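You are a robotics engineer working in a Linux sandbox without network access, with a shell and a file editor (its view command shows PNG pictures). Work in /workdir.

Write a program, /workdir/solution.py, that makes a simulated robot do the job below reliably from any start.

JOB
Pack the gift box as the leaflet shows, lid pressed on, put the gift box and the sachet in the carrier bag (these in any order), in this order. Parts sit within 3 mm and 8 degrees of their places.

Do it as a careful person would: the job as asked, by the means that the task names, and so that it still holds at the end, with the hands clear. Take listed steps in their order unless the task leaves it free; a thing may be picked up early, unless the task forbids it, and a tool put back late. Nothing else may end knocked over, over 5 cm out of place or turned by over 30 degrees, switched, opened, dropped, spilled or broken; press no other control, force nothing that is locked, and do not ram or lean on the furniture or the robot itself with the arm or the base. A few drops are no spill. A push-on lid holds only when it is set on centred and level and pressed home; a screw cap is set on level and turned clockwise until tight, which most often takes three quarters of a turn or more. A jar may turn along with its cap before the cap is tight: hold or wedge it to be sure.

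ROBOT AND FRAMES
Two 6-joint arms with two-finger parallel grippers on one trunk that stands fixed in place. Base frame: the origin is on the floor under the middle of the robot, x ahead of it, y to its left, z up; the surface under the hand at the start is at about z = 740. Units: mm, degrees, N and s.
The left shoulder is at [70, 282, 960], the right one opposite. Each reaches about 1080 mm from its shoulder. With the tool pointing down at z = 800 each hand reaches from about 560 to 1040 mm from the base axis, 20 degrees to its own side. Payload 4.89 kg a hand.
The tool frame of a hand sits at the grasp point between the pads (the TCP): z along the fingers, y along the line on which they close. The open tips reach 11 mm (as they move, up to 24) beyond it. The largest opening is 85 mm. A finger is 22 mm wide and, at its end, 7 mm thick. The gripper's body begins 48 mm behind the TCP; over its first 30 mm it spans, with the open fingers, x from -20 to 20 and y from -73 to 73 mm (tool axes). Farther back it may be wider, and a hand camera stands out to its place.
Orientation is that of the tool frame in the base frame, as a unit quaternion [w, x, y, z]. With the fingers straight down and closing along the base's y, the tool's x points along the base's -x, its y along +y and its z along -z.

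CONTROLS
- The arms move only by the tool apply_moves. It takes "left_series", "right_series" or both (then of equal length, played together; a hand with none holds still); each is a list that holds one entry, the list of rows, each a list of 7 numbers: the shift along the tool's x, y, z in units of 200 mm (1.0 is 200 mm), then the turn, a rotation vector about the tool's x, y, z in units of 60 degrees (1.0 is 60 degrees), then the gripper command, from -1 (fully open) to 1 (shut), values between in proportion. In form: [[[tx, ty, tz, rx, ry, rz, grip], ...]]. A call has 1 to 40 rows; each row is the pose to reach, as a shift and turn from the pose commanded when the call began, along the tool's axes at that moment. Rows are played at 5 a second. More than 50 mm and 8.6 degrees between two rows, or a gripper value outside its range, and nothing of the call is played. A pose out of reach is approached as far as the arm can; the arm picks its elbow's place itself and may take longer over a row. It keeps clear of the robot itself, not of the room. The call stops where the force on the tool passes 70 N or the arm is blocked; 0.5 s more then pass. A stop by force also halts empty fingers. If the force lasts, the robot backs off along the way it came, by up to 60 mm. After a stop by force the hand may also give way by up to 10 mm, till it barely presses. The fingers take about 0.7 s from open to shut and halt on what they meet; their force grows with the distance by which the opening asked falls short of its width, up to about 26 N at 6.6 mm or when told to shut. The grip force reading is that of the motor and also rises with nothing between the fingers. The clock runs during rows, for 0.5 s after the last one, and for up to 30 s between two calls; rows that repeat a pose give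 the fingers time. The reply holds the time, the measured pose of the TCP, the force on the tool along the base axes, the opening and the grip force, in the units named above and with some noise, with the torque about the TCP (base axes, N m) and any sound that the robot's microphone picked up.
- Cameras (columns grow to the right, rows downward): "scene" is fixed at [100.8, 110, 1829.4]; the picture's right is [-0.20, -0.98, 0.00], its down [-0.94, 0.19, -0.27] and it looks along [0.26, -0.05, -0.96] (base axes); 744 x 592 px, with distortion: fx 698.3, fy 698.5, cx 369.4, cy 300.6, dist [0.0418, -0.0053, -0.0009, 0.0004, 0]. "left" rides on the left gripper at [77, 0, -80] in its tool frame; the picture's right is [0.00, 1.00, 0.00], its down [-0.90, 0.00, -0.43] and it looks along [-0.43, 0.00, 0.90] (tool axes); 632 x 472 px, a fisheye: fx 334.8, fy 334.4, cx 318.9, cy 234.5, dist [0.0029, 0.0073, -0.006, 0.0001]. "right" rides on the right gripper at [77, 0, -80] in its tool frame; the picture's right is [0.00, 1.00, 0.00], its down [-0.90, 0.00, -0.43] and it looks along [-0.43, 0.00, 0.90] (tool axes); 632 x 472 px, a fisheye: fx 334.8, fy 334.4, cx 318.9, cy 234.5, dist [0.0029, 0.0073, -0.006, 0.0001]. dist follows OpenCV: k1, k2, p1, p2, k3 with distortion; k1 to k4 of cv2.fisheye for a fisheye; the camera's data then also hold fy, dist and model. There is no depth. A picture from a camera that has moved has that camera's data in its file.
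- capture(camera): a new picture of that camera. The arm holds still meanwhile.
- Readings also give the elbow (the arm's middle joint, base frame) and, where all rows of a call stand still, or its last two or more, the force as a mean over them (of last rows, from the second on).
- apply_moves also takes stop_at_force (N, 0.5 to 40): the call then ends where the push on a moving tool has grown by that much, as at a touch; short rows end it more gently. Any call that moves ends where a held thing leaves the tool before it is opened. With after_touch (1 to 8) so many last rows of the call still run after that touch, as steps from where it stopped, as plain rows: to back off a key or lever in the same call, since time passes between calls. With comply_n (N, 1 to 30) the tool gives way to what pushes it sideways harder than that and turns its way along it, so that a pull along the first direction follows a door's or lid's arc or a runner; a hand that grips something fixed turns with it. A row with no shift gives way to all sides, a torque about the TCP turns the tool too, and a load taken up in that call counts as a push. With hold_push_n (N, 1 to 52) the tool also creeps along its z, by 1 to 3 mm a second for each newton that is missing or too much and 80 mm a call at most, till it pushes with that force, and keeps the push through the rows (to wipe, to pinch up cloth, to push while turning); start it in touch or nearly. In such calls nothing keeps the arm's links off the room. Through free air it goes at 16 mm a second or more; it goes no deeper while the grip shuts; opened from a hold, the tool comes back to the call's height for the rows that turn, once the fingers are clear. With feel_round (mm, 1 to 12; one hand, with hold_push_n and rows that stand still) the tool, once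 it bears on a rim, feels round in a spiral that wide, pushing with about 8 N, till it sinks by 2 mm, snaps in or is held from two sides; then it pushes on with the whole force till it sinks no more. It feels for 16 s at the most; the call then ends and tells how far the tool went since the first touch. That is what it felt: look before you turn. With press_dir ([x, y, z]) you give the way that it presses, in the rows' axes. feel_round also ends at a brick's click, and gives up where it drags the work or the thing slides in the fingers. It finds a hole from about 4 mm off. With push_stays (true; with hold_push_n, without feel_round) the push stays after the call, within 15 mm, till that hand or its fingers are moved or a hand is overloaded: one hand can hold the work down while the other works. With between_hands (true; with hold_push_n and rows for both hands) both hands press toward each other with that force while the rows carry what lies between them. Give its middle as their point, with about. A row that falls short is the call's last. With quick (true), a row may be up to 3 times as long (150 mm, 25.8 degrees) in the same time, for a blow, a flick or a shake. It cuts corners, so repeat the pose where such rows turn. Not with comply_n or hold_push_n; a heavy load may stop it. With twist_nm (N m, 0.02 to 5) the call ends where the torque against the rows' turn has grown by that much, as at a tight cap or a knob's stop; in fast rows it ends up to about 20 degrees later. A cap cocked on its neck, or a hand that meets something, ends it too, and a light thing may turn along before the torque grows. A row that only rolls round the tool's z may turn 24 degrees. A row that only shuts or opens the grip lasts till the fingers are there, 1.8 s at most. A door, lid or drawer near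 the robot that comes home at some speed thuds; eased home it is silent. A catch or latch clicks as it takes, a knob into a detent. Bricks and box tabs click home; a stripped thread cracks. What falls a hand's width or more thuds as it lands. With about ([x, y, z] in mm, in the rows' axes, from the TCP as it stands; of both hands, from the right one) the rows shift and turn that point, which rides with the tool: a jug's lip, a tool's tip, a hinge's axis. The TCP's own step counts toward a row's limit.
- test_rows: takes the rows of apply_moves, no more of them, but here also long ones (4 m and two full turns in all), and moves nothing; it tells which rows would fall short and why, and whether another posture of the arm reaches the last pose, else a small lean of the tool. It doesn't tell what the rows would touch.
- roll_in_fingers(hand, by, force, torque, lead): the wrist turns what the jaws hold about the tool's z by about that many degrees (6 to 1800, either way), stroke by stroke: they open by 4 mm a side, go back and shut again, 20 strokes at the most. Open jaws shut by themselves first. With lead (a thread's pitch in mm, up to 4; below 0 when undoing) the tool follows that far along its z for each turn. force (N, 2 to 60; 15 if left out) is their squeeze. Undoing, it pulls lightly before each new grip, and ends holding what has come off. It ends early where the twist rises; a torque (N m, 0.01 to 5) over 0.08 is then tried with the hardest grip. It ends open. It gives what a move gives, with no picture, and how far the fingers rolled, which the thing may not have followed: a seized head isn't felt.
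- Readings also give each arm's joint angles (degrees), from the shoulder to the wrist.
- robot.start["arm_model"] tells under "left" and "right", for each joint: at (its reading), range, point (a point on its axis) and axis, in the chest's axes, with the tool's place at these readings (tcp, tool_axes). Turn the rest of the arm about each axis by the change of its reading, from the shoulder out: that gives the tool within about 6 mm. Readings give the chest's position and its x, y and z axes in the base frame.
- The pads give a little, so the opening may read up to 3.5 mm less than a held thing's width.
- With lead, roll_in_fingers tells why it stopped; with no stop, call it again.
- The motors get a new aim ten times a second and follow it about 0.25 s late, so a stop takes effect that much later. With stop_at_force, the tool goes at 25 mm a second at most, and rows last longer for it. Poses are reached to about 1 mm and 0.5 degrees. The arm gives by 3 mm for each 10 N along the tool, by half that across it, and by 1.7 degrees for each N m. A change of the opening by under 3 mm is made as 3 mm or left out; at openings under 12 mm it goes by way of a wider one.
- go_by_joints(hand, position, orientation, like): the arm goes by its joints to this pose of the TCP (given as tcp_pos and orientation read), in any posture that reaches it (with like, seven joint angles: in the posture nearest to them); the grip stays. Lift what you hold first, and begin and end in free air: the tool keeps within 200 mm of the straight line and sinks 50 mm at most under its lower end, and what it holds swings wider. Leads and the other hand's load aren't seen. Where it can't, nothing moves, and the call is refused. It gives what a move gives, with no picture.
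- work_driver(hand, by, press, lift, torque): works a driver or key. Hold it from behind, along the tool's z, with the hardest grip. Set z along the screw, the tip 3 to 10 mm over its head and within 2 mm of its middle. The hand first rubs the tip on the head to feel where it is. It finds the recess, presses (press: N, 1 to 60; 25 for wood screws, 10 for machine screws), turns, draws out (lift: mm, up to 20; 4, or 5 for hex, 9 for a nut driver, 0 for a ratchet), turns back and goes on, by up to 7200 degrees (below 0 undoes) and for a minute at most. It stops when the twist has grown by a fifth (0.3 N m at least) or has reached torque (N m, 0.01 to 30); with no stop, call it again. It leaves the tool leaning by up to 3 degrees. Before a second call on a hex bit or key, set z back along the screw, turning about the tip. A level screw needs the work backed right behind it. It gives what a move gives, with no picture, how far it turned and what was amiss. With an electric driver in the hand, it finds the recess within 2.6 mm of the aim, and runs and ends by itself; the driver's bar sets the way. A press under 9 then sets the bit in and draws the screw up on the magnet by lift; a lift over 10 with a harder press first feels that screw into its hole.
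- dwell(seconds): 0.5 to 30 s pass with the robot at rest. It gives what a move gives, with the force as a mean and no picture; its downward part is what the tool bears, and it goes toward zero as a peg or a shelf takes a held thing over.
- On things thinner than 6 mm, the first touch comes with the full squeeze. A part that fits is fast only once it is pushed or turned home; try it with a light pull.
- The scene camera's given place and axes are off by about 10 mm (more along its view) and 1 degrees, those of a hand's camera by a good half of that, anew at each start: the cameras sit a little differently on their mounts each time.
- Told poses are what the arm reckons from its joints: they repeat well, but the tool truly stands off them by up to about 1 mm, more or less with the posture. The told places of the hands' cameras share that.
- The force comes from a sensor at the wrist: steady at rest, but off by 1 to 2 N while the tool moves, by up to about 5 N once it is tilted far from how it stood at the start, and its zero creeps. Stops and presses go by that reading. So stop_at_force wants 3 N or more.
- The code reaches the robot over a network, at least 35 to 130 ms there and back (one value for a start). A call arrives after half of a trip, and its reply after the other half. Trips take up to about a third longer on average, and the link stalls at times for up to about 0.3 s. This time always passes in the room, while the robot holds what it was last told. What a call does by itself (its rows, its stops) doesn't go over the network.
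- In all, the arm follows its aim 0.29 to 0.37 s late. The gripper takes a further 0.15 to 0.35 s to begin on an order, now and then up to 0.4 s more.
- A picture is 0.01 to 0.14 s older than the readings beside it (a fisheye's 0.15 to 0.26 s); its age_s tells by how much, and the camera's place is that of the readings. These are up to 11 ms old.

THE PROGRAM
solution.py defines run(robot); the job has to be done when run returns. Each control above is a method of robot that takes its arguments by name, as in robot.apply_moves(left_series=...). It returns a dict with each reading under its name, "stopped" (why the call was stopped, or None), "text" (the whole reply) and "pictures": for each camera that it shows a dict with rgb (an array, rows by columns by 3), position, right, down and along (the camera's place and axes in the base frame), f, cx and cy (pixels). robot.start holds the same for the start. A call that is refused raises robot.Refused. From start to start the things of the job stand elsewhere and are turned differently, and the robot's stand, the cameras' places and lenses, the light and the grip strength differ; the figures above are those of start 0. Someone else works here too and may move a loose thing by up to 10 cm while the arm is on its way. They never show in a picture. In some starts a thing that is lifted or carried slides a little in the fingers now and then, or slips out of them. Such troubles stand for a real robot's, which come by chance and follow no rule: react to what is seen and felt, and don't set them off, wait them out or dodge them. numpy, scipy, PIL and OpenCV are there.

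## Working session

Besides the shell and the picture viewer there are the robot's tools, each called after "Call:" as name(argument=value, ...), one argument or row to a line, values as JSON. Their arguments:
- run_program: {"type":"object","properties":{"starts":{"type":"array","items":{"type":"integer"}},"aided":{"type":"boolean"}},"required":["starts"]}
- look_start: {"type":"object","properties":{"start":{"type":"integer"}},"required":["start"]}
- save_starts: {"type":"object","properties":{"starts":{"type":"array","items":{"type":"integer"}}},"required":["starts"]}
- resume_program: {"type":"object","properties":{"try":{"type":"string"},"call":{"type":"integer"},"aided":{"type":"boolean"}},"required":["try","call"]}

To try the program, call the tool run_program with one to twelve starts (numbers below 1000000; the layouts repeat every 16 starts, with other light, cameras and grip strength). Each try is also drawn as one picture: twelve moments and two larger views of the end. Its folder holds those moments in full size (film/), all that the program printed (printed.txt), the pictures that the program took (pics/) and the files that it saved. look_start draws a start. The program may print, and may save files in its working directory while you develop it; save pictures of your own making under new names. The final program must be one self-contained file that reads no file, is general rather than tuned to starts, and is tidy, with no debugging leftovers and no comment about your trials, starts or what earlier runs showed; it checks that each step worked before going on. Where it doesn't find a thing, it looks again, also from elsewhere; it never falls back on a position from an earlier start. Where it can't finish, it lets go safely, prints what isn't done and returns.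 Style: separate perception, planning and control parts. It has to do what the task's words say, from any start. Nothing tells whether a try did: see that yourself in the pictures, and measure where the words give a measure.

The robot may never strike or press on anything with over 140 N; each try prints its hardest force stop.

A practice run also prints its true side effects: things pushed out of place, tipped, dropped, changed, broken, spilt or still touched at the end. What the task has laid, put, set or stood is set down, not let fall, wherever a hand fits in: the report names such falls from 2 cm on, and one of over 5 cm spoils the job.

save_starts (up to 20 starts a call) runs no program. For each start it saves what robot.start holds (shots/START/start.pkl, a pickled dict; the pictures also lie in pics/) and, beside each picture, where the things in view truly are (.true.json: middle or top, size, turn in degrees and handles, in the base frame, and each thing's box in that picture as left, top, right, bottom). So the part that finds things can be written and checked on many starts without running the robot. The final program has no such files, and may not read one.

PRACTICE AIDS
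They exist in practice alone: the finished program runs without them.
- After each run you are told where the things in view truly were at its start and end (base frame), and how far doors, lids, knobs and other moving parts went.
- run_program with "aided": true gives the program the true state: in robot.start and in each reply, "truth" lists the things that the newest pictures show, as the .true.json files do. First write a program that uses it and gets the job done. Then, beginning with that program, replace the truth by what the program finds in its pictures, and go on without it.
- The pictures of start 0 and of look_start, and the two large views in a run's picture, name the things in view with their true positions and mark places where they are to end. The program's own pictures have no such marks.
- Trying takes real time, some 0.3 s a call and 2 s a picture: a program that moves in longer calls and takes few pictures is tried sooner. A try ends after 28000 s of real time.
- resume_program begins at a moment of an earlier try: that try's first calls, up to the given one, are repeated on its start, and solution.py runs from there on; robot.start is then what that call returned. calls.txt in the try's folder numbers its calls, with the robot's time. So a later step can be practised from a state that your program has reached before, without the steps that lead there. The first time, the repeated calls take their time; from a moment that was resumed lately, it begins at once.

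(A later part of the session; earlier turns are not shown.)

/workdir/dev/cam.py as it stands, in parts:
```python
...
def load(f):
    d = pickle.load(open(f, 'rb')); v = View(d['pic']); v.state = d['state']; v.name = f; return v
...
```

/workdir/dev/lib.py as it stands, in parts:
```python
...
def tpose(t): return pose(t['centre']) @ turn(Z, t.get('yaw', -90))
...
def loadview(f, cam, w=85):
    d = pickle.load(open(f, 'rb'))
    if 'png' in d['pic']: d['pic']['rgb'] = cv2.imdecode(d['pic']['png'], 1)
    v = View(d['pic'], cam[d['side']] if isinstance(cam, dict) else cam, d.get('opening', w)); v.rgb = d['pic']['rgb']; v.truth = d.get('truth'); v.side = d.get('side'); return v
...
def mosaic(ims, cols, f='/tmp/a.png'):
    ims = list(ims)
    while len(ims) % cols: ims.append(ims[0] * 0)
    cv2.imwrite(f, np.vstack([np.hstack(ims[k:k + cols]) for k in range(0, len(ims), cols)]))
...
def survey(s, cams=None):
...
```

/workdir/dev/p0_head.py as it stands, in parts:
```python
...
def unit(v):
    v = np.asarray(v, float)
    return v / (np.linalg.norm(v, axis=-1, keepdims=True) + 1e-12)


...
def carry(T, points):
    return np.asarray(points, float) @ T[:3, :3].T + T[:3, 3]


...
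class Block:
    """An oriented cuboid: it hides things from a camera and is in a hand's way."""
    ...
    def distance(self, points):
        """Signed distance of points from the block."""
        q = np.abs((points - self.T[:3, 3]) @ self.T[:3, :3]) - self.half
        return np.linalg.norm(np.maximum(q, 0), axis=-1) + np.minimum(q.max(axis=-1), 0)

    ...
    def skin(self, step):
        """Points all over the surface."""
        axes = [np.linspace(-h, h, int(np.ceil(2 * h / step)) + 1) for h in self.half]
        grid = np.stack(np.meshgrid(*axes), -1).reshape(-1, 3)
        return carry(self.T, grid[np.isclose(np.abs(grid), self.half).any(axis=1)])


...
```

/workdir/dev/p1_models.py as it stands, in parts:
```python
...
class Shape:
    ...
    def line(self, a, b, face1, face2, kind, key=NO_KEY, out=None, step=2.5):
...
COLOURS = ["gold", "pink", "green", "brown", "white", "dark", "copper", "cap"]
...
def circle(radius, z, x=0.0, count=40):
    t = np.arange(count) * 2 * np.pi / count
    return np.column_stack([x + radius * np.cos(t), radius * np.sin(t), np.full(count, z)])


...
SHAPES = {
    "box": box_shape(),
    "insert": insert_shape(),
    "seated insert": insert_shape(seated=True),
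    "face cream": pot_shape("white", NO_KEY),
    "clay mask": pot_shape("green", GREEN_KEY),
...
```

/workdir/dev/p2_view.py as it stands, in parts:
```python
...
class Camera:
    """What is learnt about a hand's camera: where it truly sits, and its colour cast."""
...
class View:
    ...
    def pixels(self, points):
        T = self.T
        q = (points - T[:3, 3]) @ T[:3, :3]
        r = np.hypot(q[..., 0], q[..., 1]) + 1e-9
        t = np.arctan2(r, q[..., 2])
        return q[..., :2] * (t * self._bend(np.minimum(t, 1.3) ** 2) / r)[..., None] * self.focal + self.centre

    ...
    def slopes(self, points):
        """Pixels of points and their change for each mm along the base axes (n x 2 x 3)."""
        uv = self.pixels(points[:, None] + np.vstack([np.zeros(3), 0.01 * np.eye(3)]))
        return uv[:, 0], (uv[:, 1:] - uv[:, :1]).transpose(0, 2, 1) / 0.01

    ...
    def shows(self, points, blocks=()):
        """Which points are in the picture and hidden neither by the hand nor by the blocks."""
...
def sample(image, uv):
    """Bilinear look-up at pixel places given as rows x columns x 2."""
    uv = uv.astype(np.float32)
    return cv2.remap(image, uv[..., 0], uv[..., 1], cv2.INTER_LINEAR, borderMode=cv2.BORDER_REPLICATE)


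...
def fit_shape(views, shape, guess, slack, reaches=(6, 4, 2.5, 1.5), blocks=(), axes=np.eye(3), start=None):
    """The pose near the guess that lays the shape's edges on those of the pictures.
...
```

```bash
cd /workdir; cat >> dev/lib.py <<'E'
def calibrated(s):
    c = pickle.load(open('/workdir/dev/cal_survey.pkl', 'rb'))[s]
    return survey(s, {h: Camera(T, margin=2) for h, T in c.items()})
E
cat > /tmp/t7.py <<'E'
exec(open('/workdir/dev/lib.py').read())
import collections
D=collections.defaultdict(list)
rng=np.random.default_rng(0)
for s in range(16,32):
    cams,VL,VR,tr=calibrated(s)
    M=tpose(tr['mat']); B={n:Block(tpose(tr[n]),np.array(tr[n]['size'])/2+1) for n in SHAPES if n in tr}
    B['bag']=Block(tpose(tr['bag']),np.array([120,68,63.]))
    B['leaf']=Block(tpose(tr['leaflet']),np.array([215,100,135.]))
    for V in (VL,VR):
        g=carry(M,np.column_stack([rng.uniform(-250,250,800),rng.uniform(-120,120,800),np.full(800,-5)]))
        cols=[sample(v.raw,v.pixels(g[v.shows(g,B.values())])[None])[0] if v.shows(g,B.values()).any() else np.zeros((0,3)) for v in V]
        ref=np.median(np.vstack(cols),0); print(s,ref.round(),[int(np.median(c[:,1])) if len(c)>30 else 0 for c in cols],end=' | ')
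        D['mat'].append(np.vstack(cols)[::6]/ref)
        g=carry(M,np.column_stack([rng.uniform(-380,380,800),rng.uniform(-140,200,800),np.full(800,-11)])); g=g[Block(M,np.array([268,138,50.])).distance(g)>0]
        for v in V:
            k=v.shows(g,B.values())
            if k.any(): D['table'].append(sample(v.raw,v.pixels(g[k])[None])[0][::3]/ref)
        for n in SHAPES:
            if n not in tr or tr[n].get('tilt',0)>3: continue
            sh=SHAPES[n]; bl=[b for k,b in B.items() if k!=n]
            T=fit_shape(V,sh,tpose(tr[n]),[2,2,1,1,1,1],(3,2),bl).T
            for v in V:
                P=carry(T,sh.paints[:,:3]); N=sh.paints[:,3:6]@T[:3,:3].T
                k=v.shows(P,bl)&((unit(v.T[:3,3]-P)*N).sum(1)>0.35)
                if k.any():
                    c=sample(v.raw,v.pixels(P[k])[None])[0]/ref
                    for ci in set(sh.paints[k,6]): D[n+':'+COLOURS[int(ci)]].append(c[sh.paints[k,6]==ci])
        P=Block(tpose(tr['bag']),np.array([112,60,55.])).skin(25)
        for v in V:
            k=v.shows(P)
            if k.any(): D['bag'].append(sample(v.raw,v.pixels(P[k])[None])[0][::3]/ref)
    print()
D={k:np.vstack(v) for k,v in D.items()}; pickle.dump(D,open('/tmp/cols.pkl','wb'))
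ims=[]
for k,c in D.items():
    c=c[rng.permutation(len(c))[:2500]]+0.02; a=np.log(c[:,0]/c[:,1]); b=np.log(c[:,2]/c[:,1]); l=np.log(c.max(1))
    im=np.full((300,600,3),255,np.uint8)
    for x in np.arange(-.5,1.3,.25): cv2.line(im,(int((x+.5)*160),0),(int((x+.5)*160),300),(220,220,220) if x else (0,0,0),1)
    for y in np.arange(-2.5,.6,.5): cv2.line(im,(0,int((.5-y)*100)),(600,int((.5-y)*100)),(220,220,220) if y else (0,0,0),1)
    for x in np.arange(-2,1.1,.5): cv2.line(im,(int(300+(x+2)*100),0),(int(300+(x+2)*100),300),(220,220,220) if x else (0,0,0),1)
    for A,Bb,L,cc in zip(a,b,l,c):
        col=tuple(int(min(230,x*130)) for x in cc[::-1]); cv2.circle(im,(int((A+.5)*160),int((.5-Bb)*100)),1,col,-1); cv2.circle(im,(int(300+(L+2)*100),int((.5-Bb)*100)),1,col,-1)
    cv2.putText(im,k,(5,290),0,.6,(0,0,0),1); ims.append(im)
    print(k,len(c),'a',np.percentile(a,[3,25,50,75,97]),'b',np.percentile(b,[3,25,50,75,97]),'l',np.percentile(l,[3,25,50,75,97]))
mosaic(ims,3)
E
python3 /tmp/t7.py
```

```text
16 [136. 140. 132.] [162, 147, 133, 127, 136, 145, 146] | 16 [128. 131. 122.] [81, 105, 99, 143, 126, 134, 139] | 
17 [157. 160. 146.] [168, 171, 159, 133, 167, 161, 154] | 17 [150. 151. 139.] [0, 128, 123, 136, 166, 166, 153] | 
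18 [147. 145. 129.] [160, 138, 142, 130, 159, 152, 143] | 18 [109. 122. 115.] [85, 120, 108, 117, 135, 119, 125] | 
19 [169. 169. 159.] [190, 176, 158, 152, 165, 151, 199] | 19 [135. 131. 119.] [119, 104, 121, 135, 146, 125, 150] | 
20 [138. 140. 127.] [152, 145, 140, 119, 148, 139, 145] | 20 [121. 126. 115.] [0, 90, 101, 135, 146, 131, 125] | 
21 [165. 162. 142.] [180, 169, 159, 161, 172, 141, 159] | 21 [130. 122. 105.] [0, 112, 120, 129, 119, 116, 126] | 
22 [133. 132. 117.] [147, 134, 124, 116, 141, 131, 132] | 22 [119. 116. 102.] [104, 108, 109, 111, 127, 119, 116] | 
23 [166. 169. 158.] [175, 179, 165, 157, 160, 181, 168] | 23 [155. 162. 153.] [0, 129, 120, 163, 174, 184, 159] | 
24 [156. 152. 136.] [161, 163, 150, 134, 149, 148, 159] | 24 [147. 148. 134.] [132, 141, 136, 152, 153, 141, 154] | 
25 [155. 167. 153.] [208, 162, 158, 114, 190, 180, 144] | 25 [127. 155. 158.] [70, 0, 100, 154, 175, 153, 168] | 
26 [161. 162. 146.] [167, 172, 156, 150, 158, 168, 160] | 26 [130. 127. 113.] [91, 137, 113, 117, 145, 118, 143] | 
27 [165. 167. 149.] [168, 159, 171, 157, 180, 173, 159] | 27 [165. 164. 144.] [0, 161, 147, 175, 173, 167, 155] | 
28 [152. 152. 142.] [177, 169, 151, 140, 145, 151, 156] | 28 [129. 128. 119.] [0, 115, 111, 134, 127, 127, 128] | 
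29 [187. 183. 162.] [183, 194, 183, 171, 187, 172, 182] | 29 [148. 142. 125.] [0, 116, 123, 153, 144, 140, 146] | 
30 [158. 154. 135.] [179, 162, 142, 142, 165, 158, 151] | 30 [159. 163. 147.] [0, 146, 147, 162, 193, 165, 155] | 
31 [187. 190. 172.] [183, 198, 189, 175, 210, 188, 192] | 31 [173. 176. 156.] [139, 0, 143, 150, 196, 176, 190] | 
mat 2500 a [-0.03 -0.01 -0.    0.01  0.07] b [-0.1  -0.02  0.    0.02  0.05] l [-0.47 -0.1   0.03  0.12  0.28]
table 2500 a [0.02 0.06 0.07 0.1  0.16] b [-0.12 -0.04 -0.    0.03  0.08] l [-0.08  0.27  0.36  0.44  0.58]
box:gold 2500 a [0.16 0.41 0.45 0.48 0.51] b [-2.54 -2.09 -1.86 -1.62 -0.5 ] l [-0.21 -0.04  0.04  0.16  0.44]
box:white 2500 a [0.02 0.06 0.08 0.1  0.15] b [-0.16 -0.06 -0.03 -0.01  0.04] l [0.19 0.32 0.38 0.44 0.57]
insert:dark 2500 a [0.02 0.08 0.1  0.12 0.31] b [-0.14 -0.01  0.05  0.07  0.11] l [-1.97 -1.24 -0.86 -0.74 -0.6 ]
face cream:white 1956 a [0.   0.02 0.03 0.05 0.08] b [-0.02  0.04  0.06  0.08  0.11] l [-0.07  0.35  0.45  0.51  0.66]
face cream:cap 1548 a [0.09 0.16 0.22 0.3  0.45] b [-0.82 -0.56 -0.43 -0.3  -0.09] l [-0.69 -0.22 -0.02  0.11  0.38]
clay mask:green 1837 a [-0.27 -0.23 -0.21 -0.19 -0.13] b [-0.35 -0.31 -0.29 -0.27 -0.19] l [-0.46  0.11  0.21  0.29  0.38]
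clay mask:cap 1497 a [0.02 0.15 0.22 0.33 0.51] b [-1.26 -0.77 -0.58 -0.46 -0.12] l [-0.86 -0.37 -0.14  0.04  0.46]
night cream:brown 1718 a [0.18 0.46 0.52 0.56 0.63] b [-0.35 -0.25 -0.2  -0.15 -0.06] l [-0.59 -0.3  -0.23 -0.16  0.04]
night cream:cap 1367 a [0.12 0.19 0.26 0.39 0.56] b [-1.3  -0.74 -0.56 -0.44 -0.17] l [-0.81 -0.33 -0.1   0.08  0.39]
soap:pink 2500 a [0.13 0.24 0.29 0.35 0.42] b [-0.01  0.05  0.07  0.08  0.13] l [-0.09  0.26  0.37  0.45  0.59]
lid:gold 2500 a [0.02 0.21 0.35 0.38 0.42] b [-1.96 -1.61 -1.37 -0.73 -0.12] l [-0.29 -0.02  0.18  0.42  0.6 ]
bag 2500 a [0.13 0.33 0.38 0.63 0.9 ] b [-3.21 -2.   -1.32 -0.55 -0.14] l [-0.73 -0.12  0.1   0.26  0.52]
tag:white 1554 a [0.02 0.04 0.06 0.11 0.26] b [-0.3  -0.06  0.01  0.03  0.07] l [0.09 0.32 0.41 0.48 0.61]
sachet:copper 2430 a [0.1  0.23 0.28 0.32 0.39] b [-0.26 -0.17 -0.14 -0.09 -0.01] l [-0.36 -0.14 -0.01  0.16  0.4 ]
```

View /tmp/a.png

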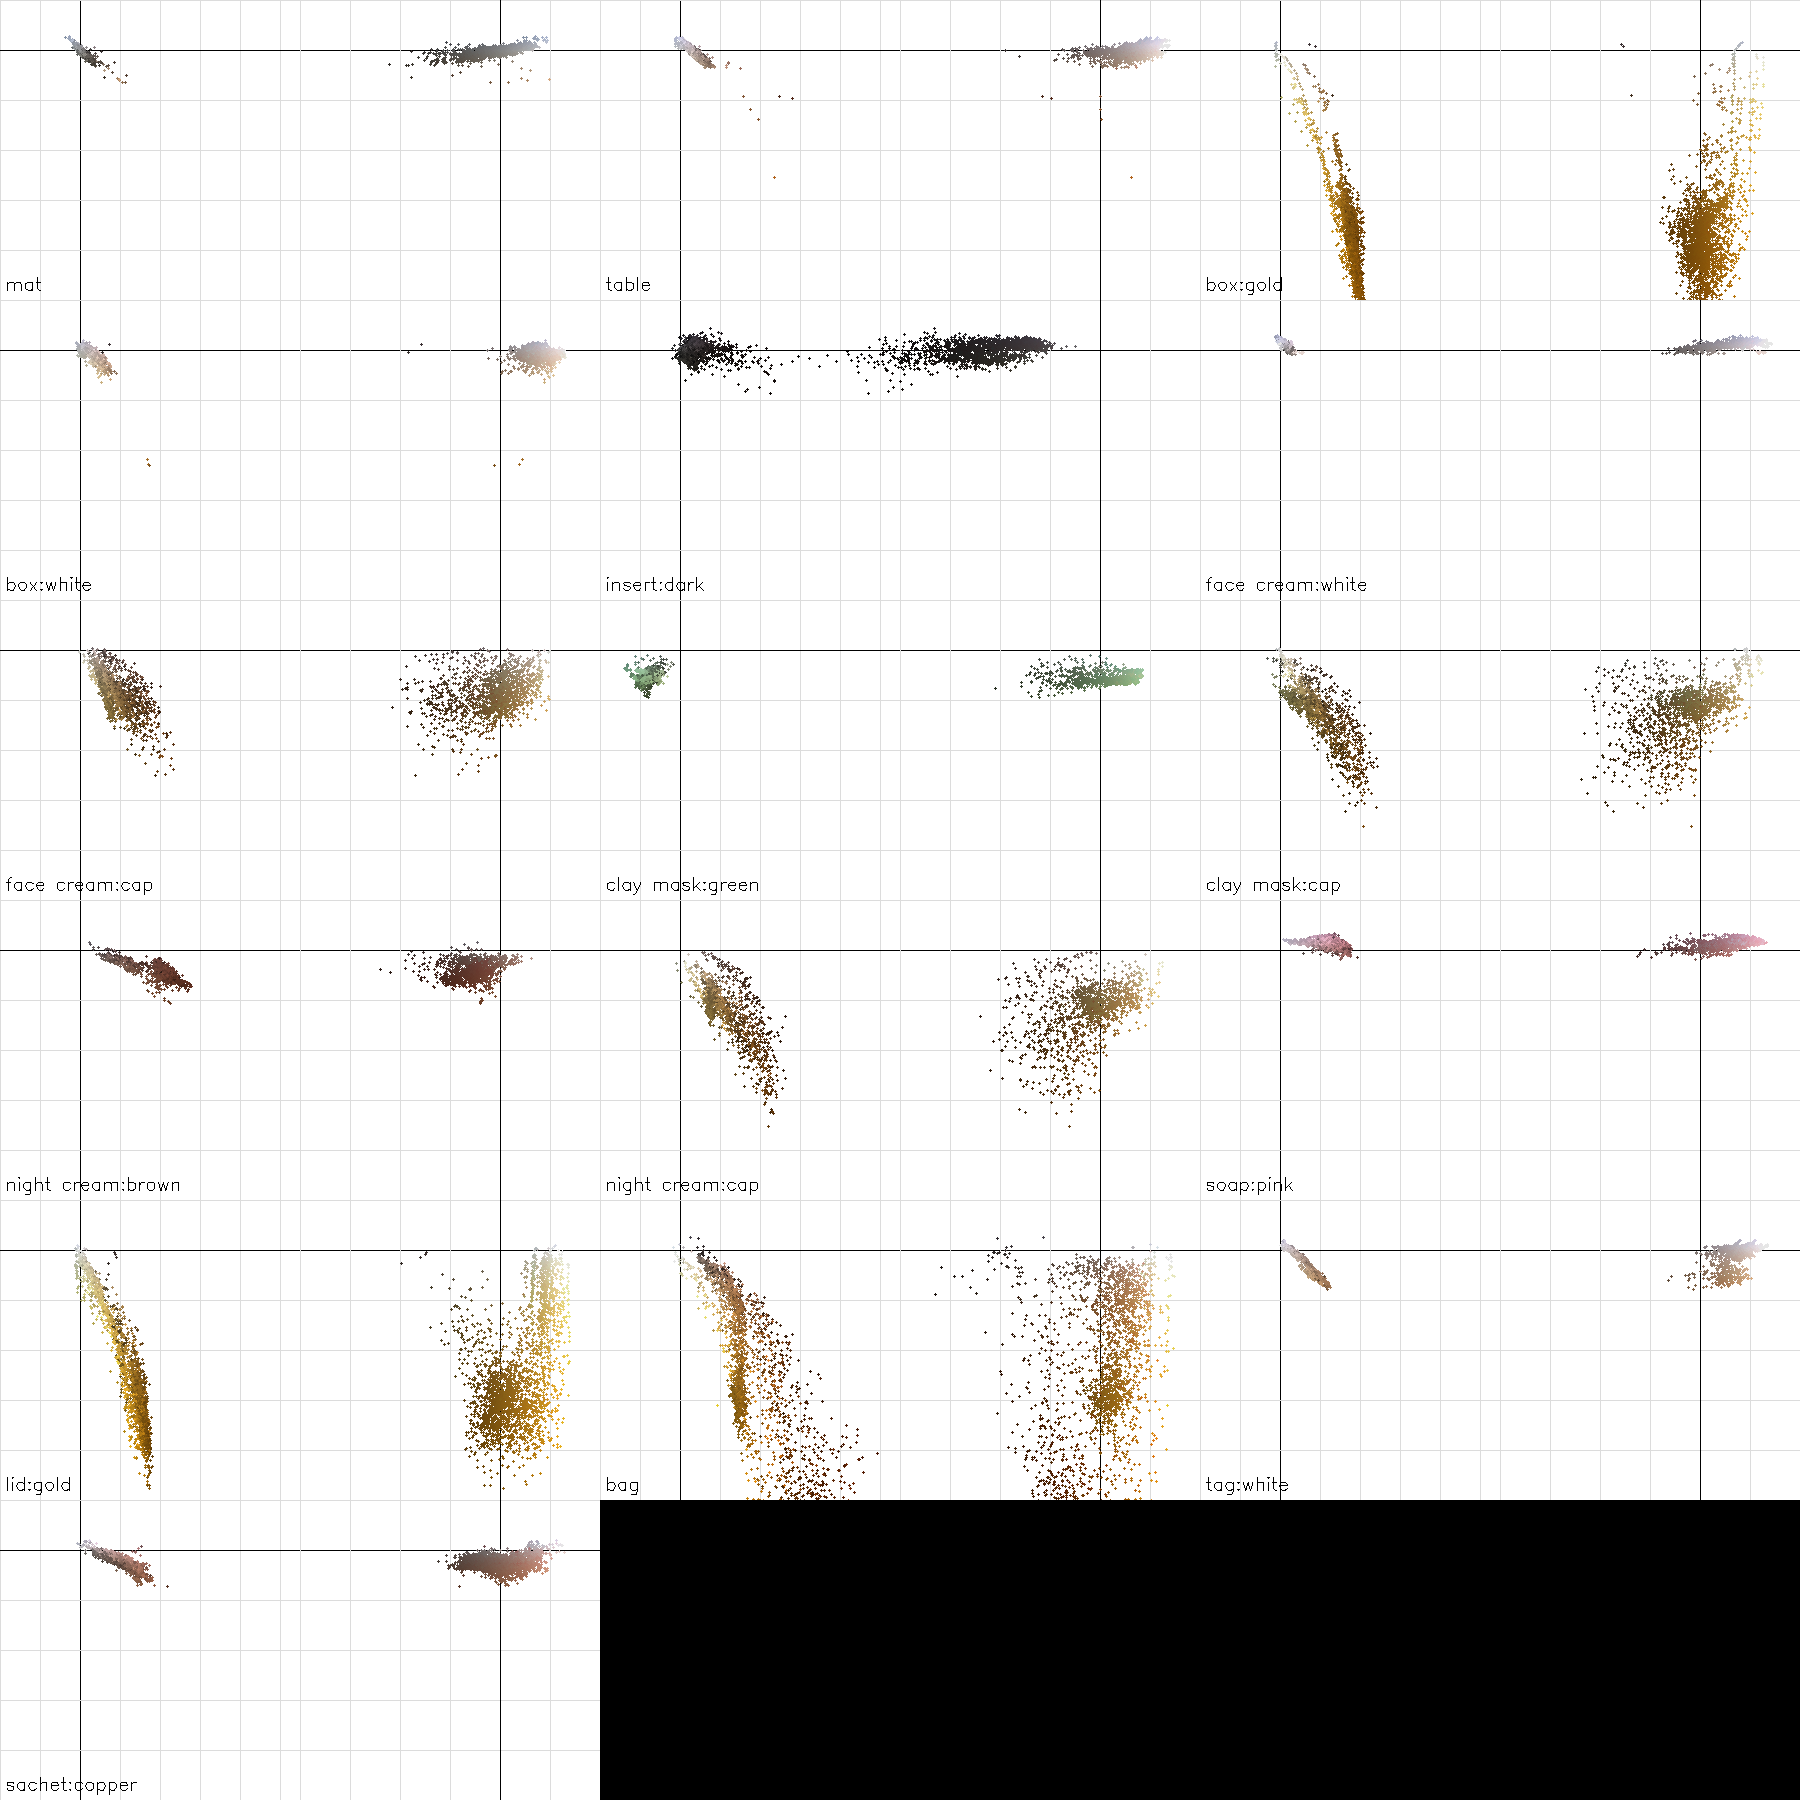

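```bash
cd /workdir; cat > /tmp/t8.py <<'E'
exec(open('/workdir/dev/lib.py').read())
# close-ups of soap, tag, pots, sachet in various poses
ims=[]
def crop(v,p,mm=70,size=300):
    uv,sl=v.slopes(np.array([p],float)); k=np.linalg.svd(sl[0])[1][0]; n=int(mm*k)
    return cv2.resize(cv2.getRectSubPix(v.rgb[...,::-1].copy(),(n,n),(float(uv[0,0]),float(uv[0,1]))),(size,size),interpolation=cv2.INTER_CUBIC)
W, cl, cr = pickle.load(open('runs/004_start14/state.pkl','rb')); c=Camera(cl)
for n in (109,111): ims.append(crop(loadview(f'runs/004_start14/v{n}.pkl',c),(357,112,748)))
ims.append(crop(loadview(f'runs/004_start14/v131.pkl',c),(502,99,766)))
for s,n,mm in ((26,'clay mask',70),(27,'night cream',70),(21,'face cream',70),(25,'soap',70),(16,'sachet',140),(17,'sachet',140)):
    cams,VL,VR,tr=calibrated(s); p=np.array(tr[n]['centre']); print(s,tr[n])
    V=sorted([v for v in VL if v.shows(p[None])[0]],key=lambda v:np.linalg.norm(v.T[:3,3]-p))
    ims+=[crop(V[0],p,mm)]+([crop(V[1],p,mm)] if n in('sachet','clay mask') else [])
mosaic(ims,6)
for s in range(16,32):
    tr=survey(s)[3]; print(s,[(n,t['tilt']) for n,t in tr.items() if t.get('tilt',0)>1 and n in SHAPES])
E
python3 /tmp/t8.py
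```

```text
26 {'name': 'mini clay mask pot', 'centre': [633.0, 229.0, 757.0], 'size': [34.0, 34.0, 40.0], 'yaw': -93.0, 'tilt': 90, 'foot_top_z': [733.0, 780.0]}
27 {'name': 'mini night cream pot', 'centre': [533.0, 301.0, 757.0], 'size': [34.0, 34.0, 40.0], 'yaw': -99.0, 'tilt': 90, 'foot_top_z': [737.0, 777.0]}
21 {'name': 'mini face cream pot', 'centre': [334.0, 337.0, 760.0], 'size': [34.0, 34.0, 40.0], 'yaw': -135.0, 'tilt': 0, 'foot_top_z': [740.0, 780.0]}
25 {'name': 'pink guest soap', 'centre': [201.0, 301.0, 748.0], 'size': [16.0, 32.0, 40.0], 'yaw': 85.0, 'tilt': 90, 'foot_top_z': [740.0, 756.0]}
16 {'name': 'sachet', 'centre': [616.0, 324.0, 752.0], 'size': [82.0, 34.0, 95.0], 'yaw': -113.0, 'tilt': 99, 'foot_top_z': [727.0, 778.0]}
17 {'name': 'sachet', 'centre': [657.0, 294.0, 752.0], 'size': [82.0, 34.0, 95.0], 'yaw': -105.0, 'tilt': 99, 'foot_top_z': [727.0, 778.0]}
16 [('sachet', 99)]
17 [('sachet', 99)]
18 [('face cream', 18), ('clay mask', 12)]
19 []
20 [('face cream', 15), ('lid', 6)]
21 []
22 [('face cream', 14)]
23 [('clay mask', 14), ('night cream', 14)]
24 [('clay mask', 17), ('night cream', 14)]
25 [('soap', 90)]
26 [('clay mask', 90), ('night cream', 13)]
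27 [('clay mask', 16), ('night cream', 90), ('lid', 7)]
28 [('face cream', 16), ('night cream', 15)]
29 [('face cream', 13)]
30 [('soap', 90)]
31 [('clay mask', 19), ('night cream', 17)]
```

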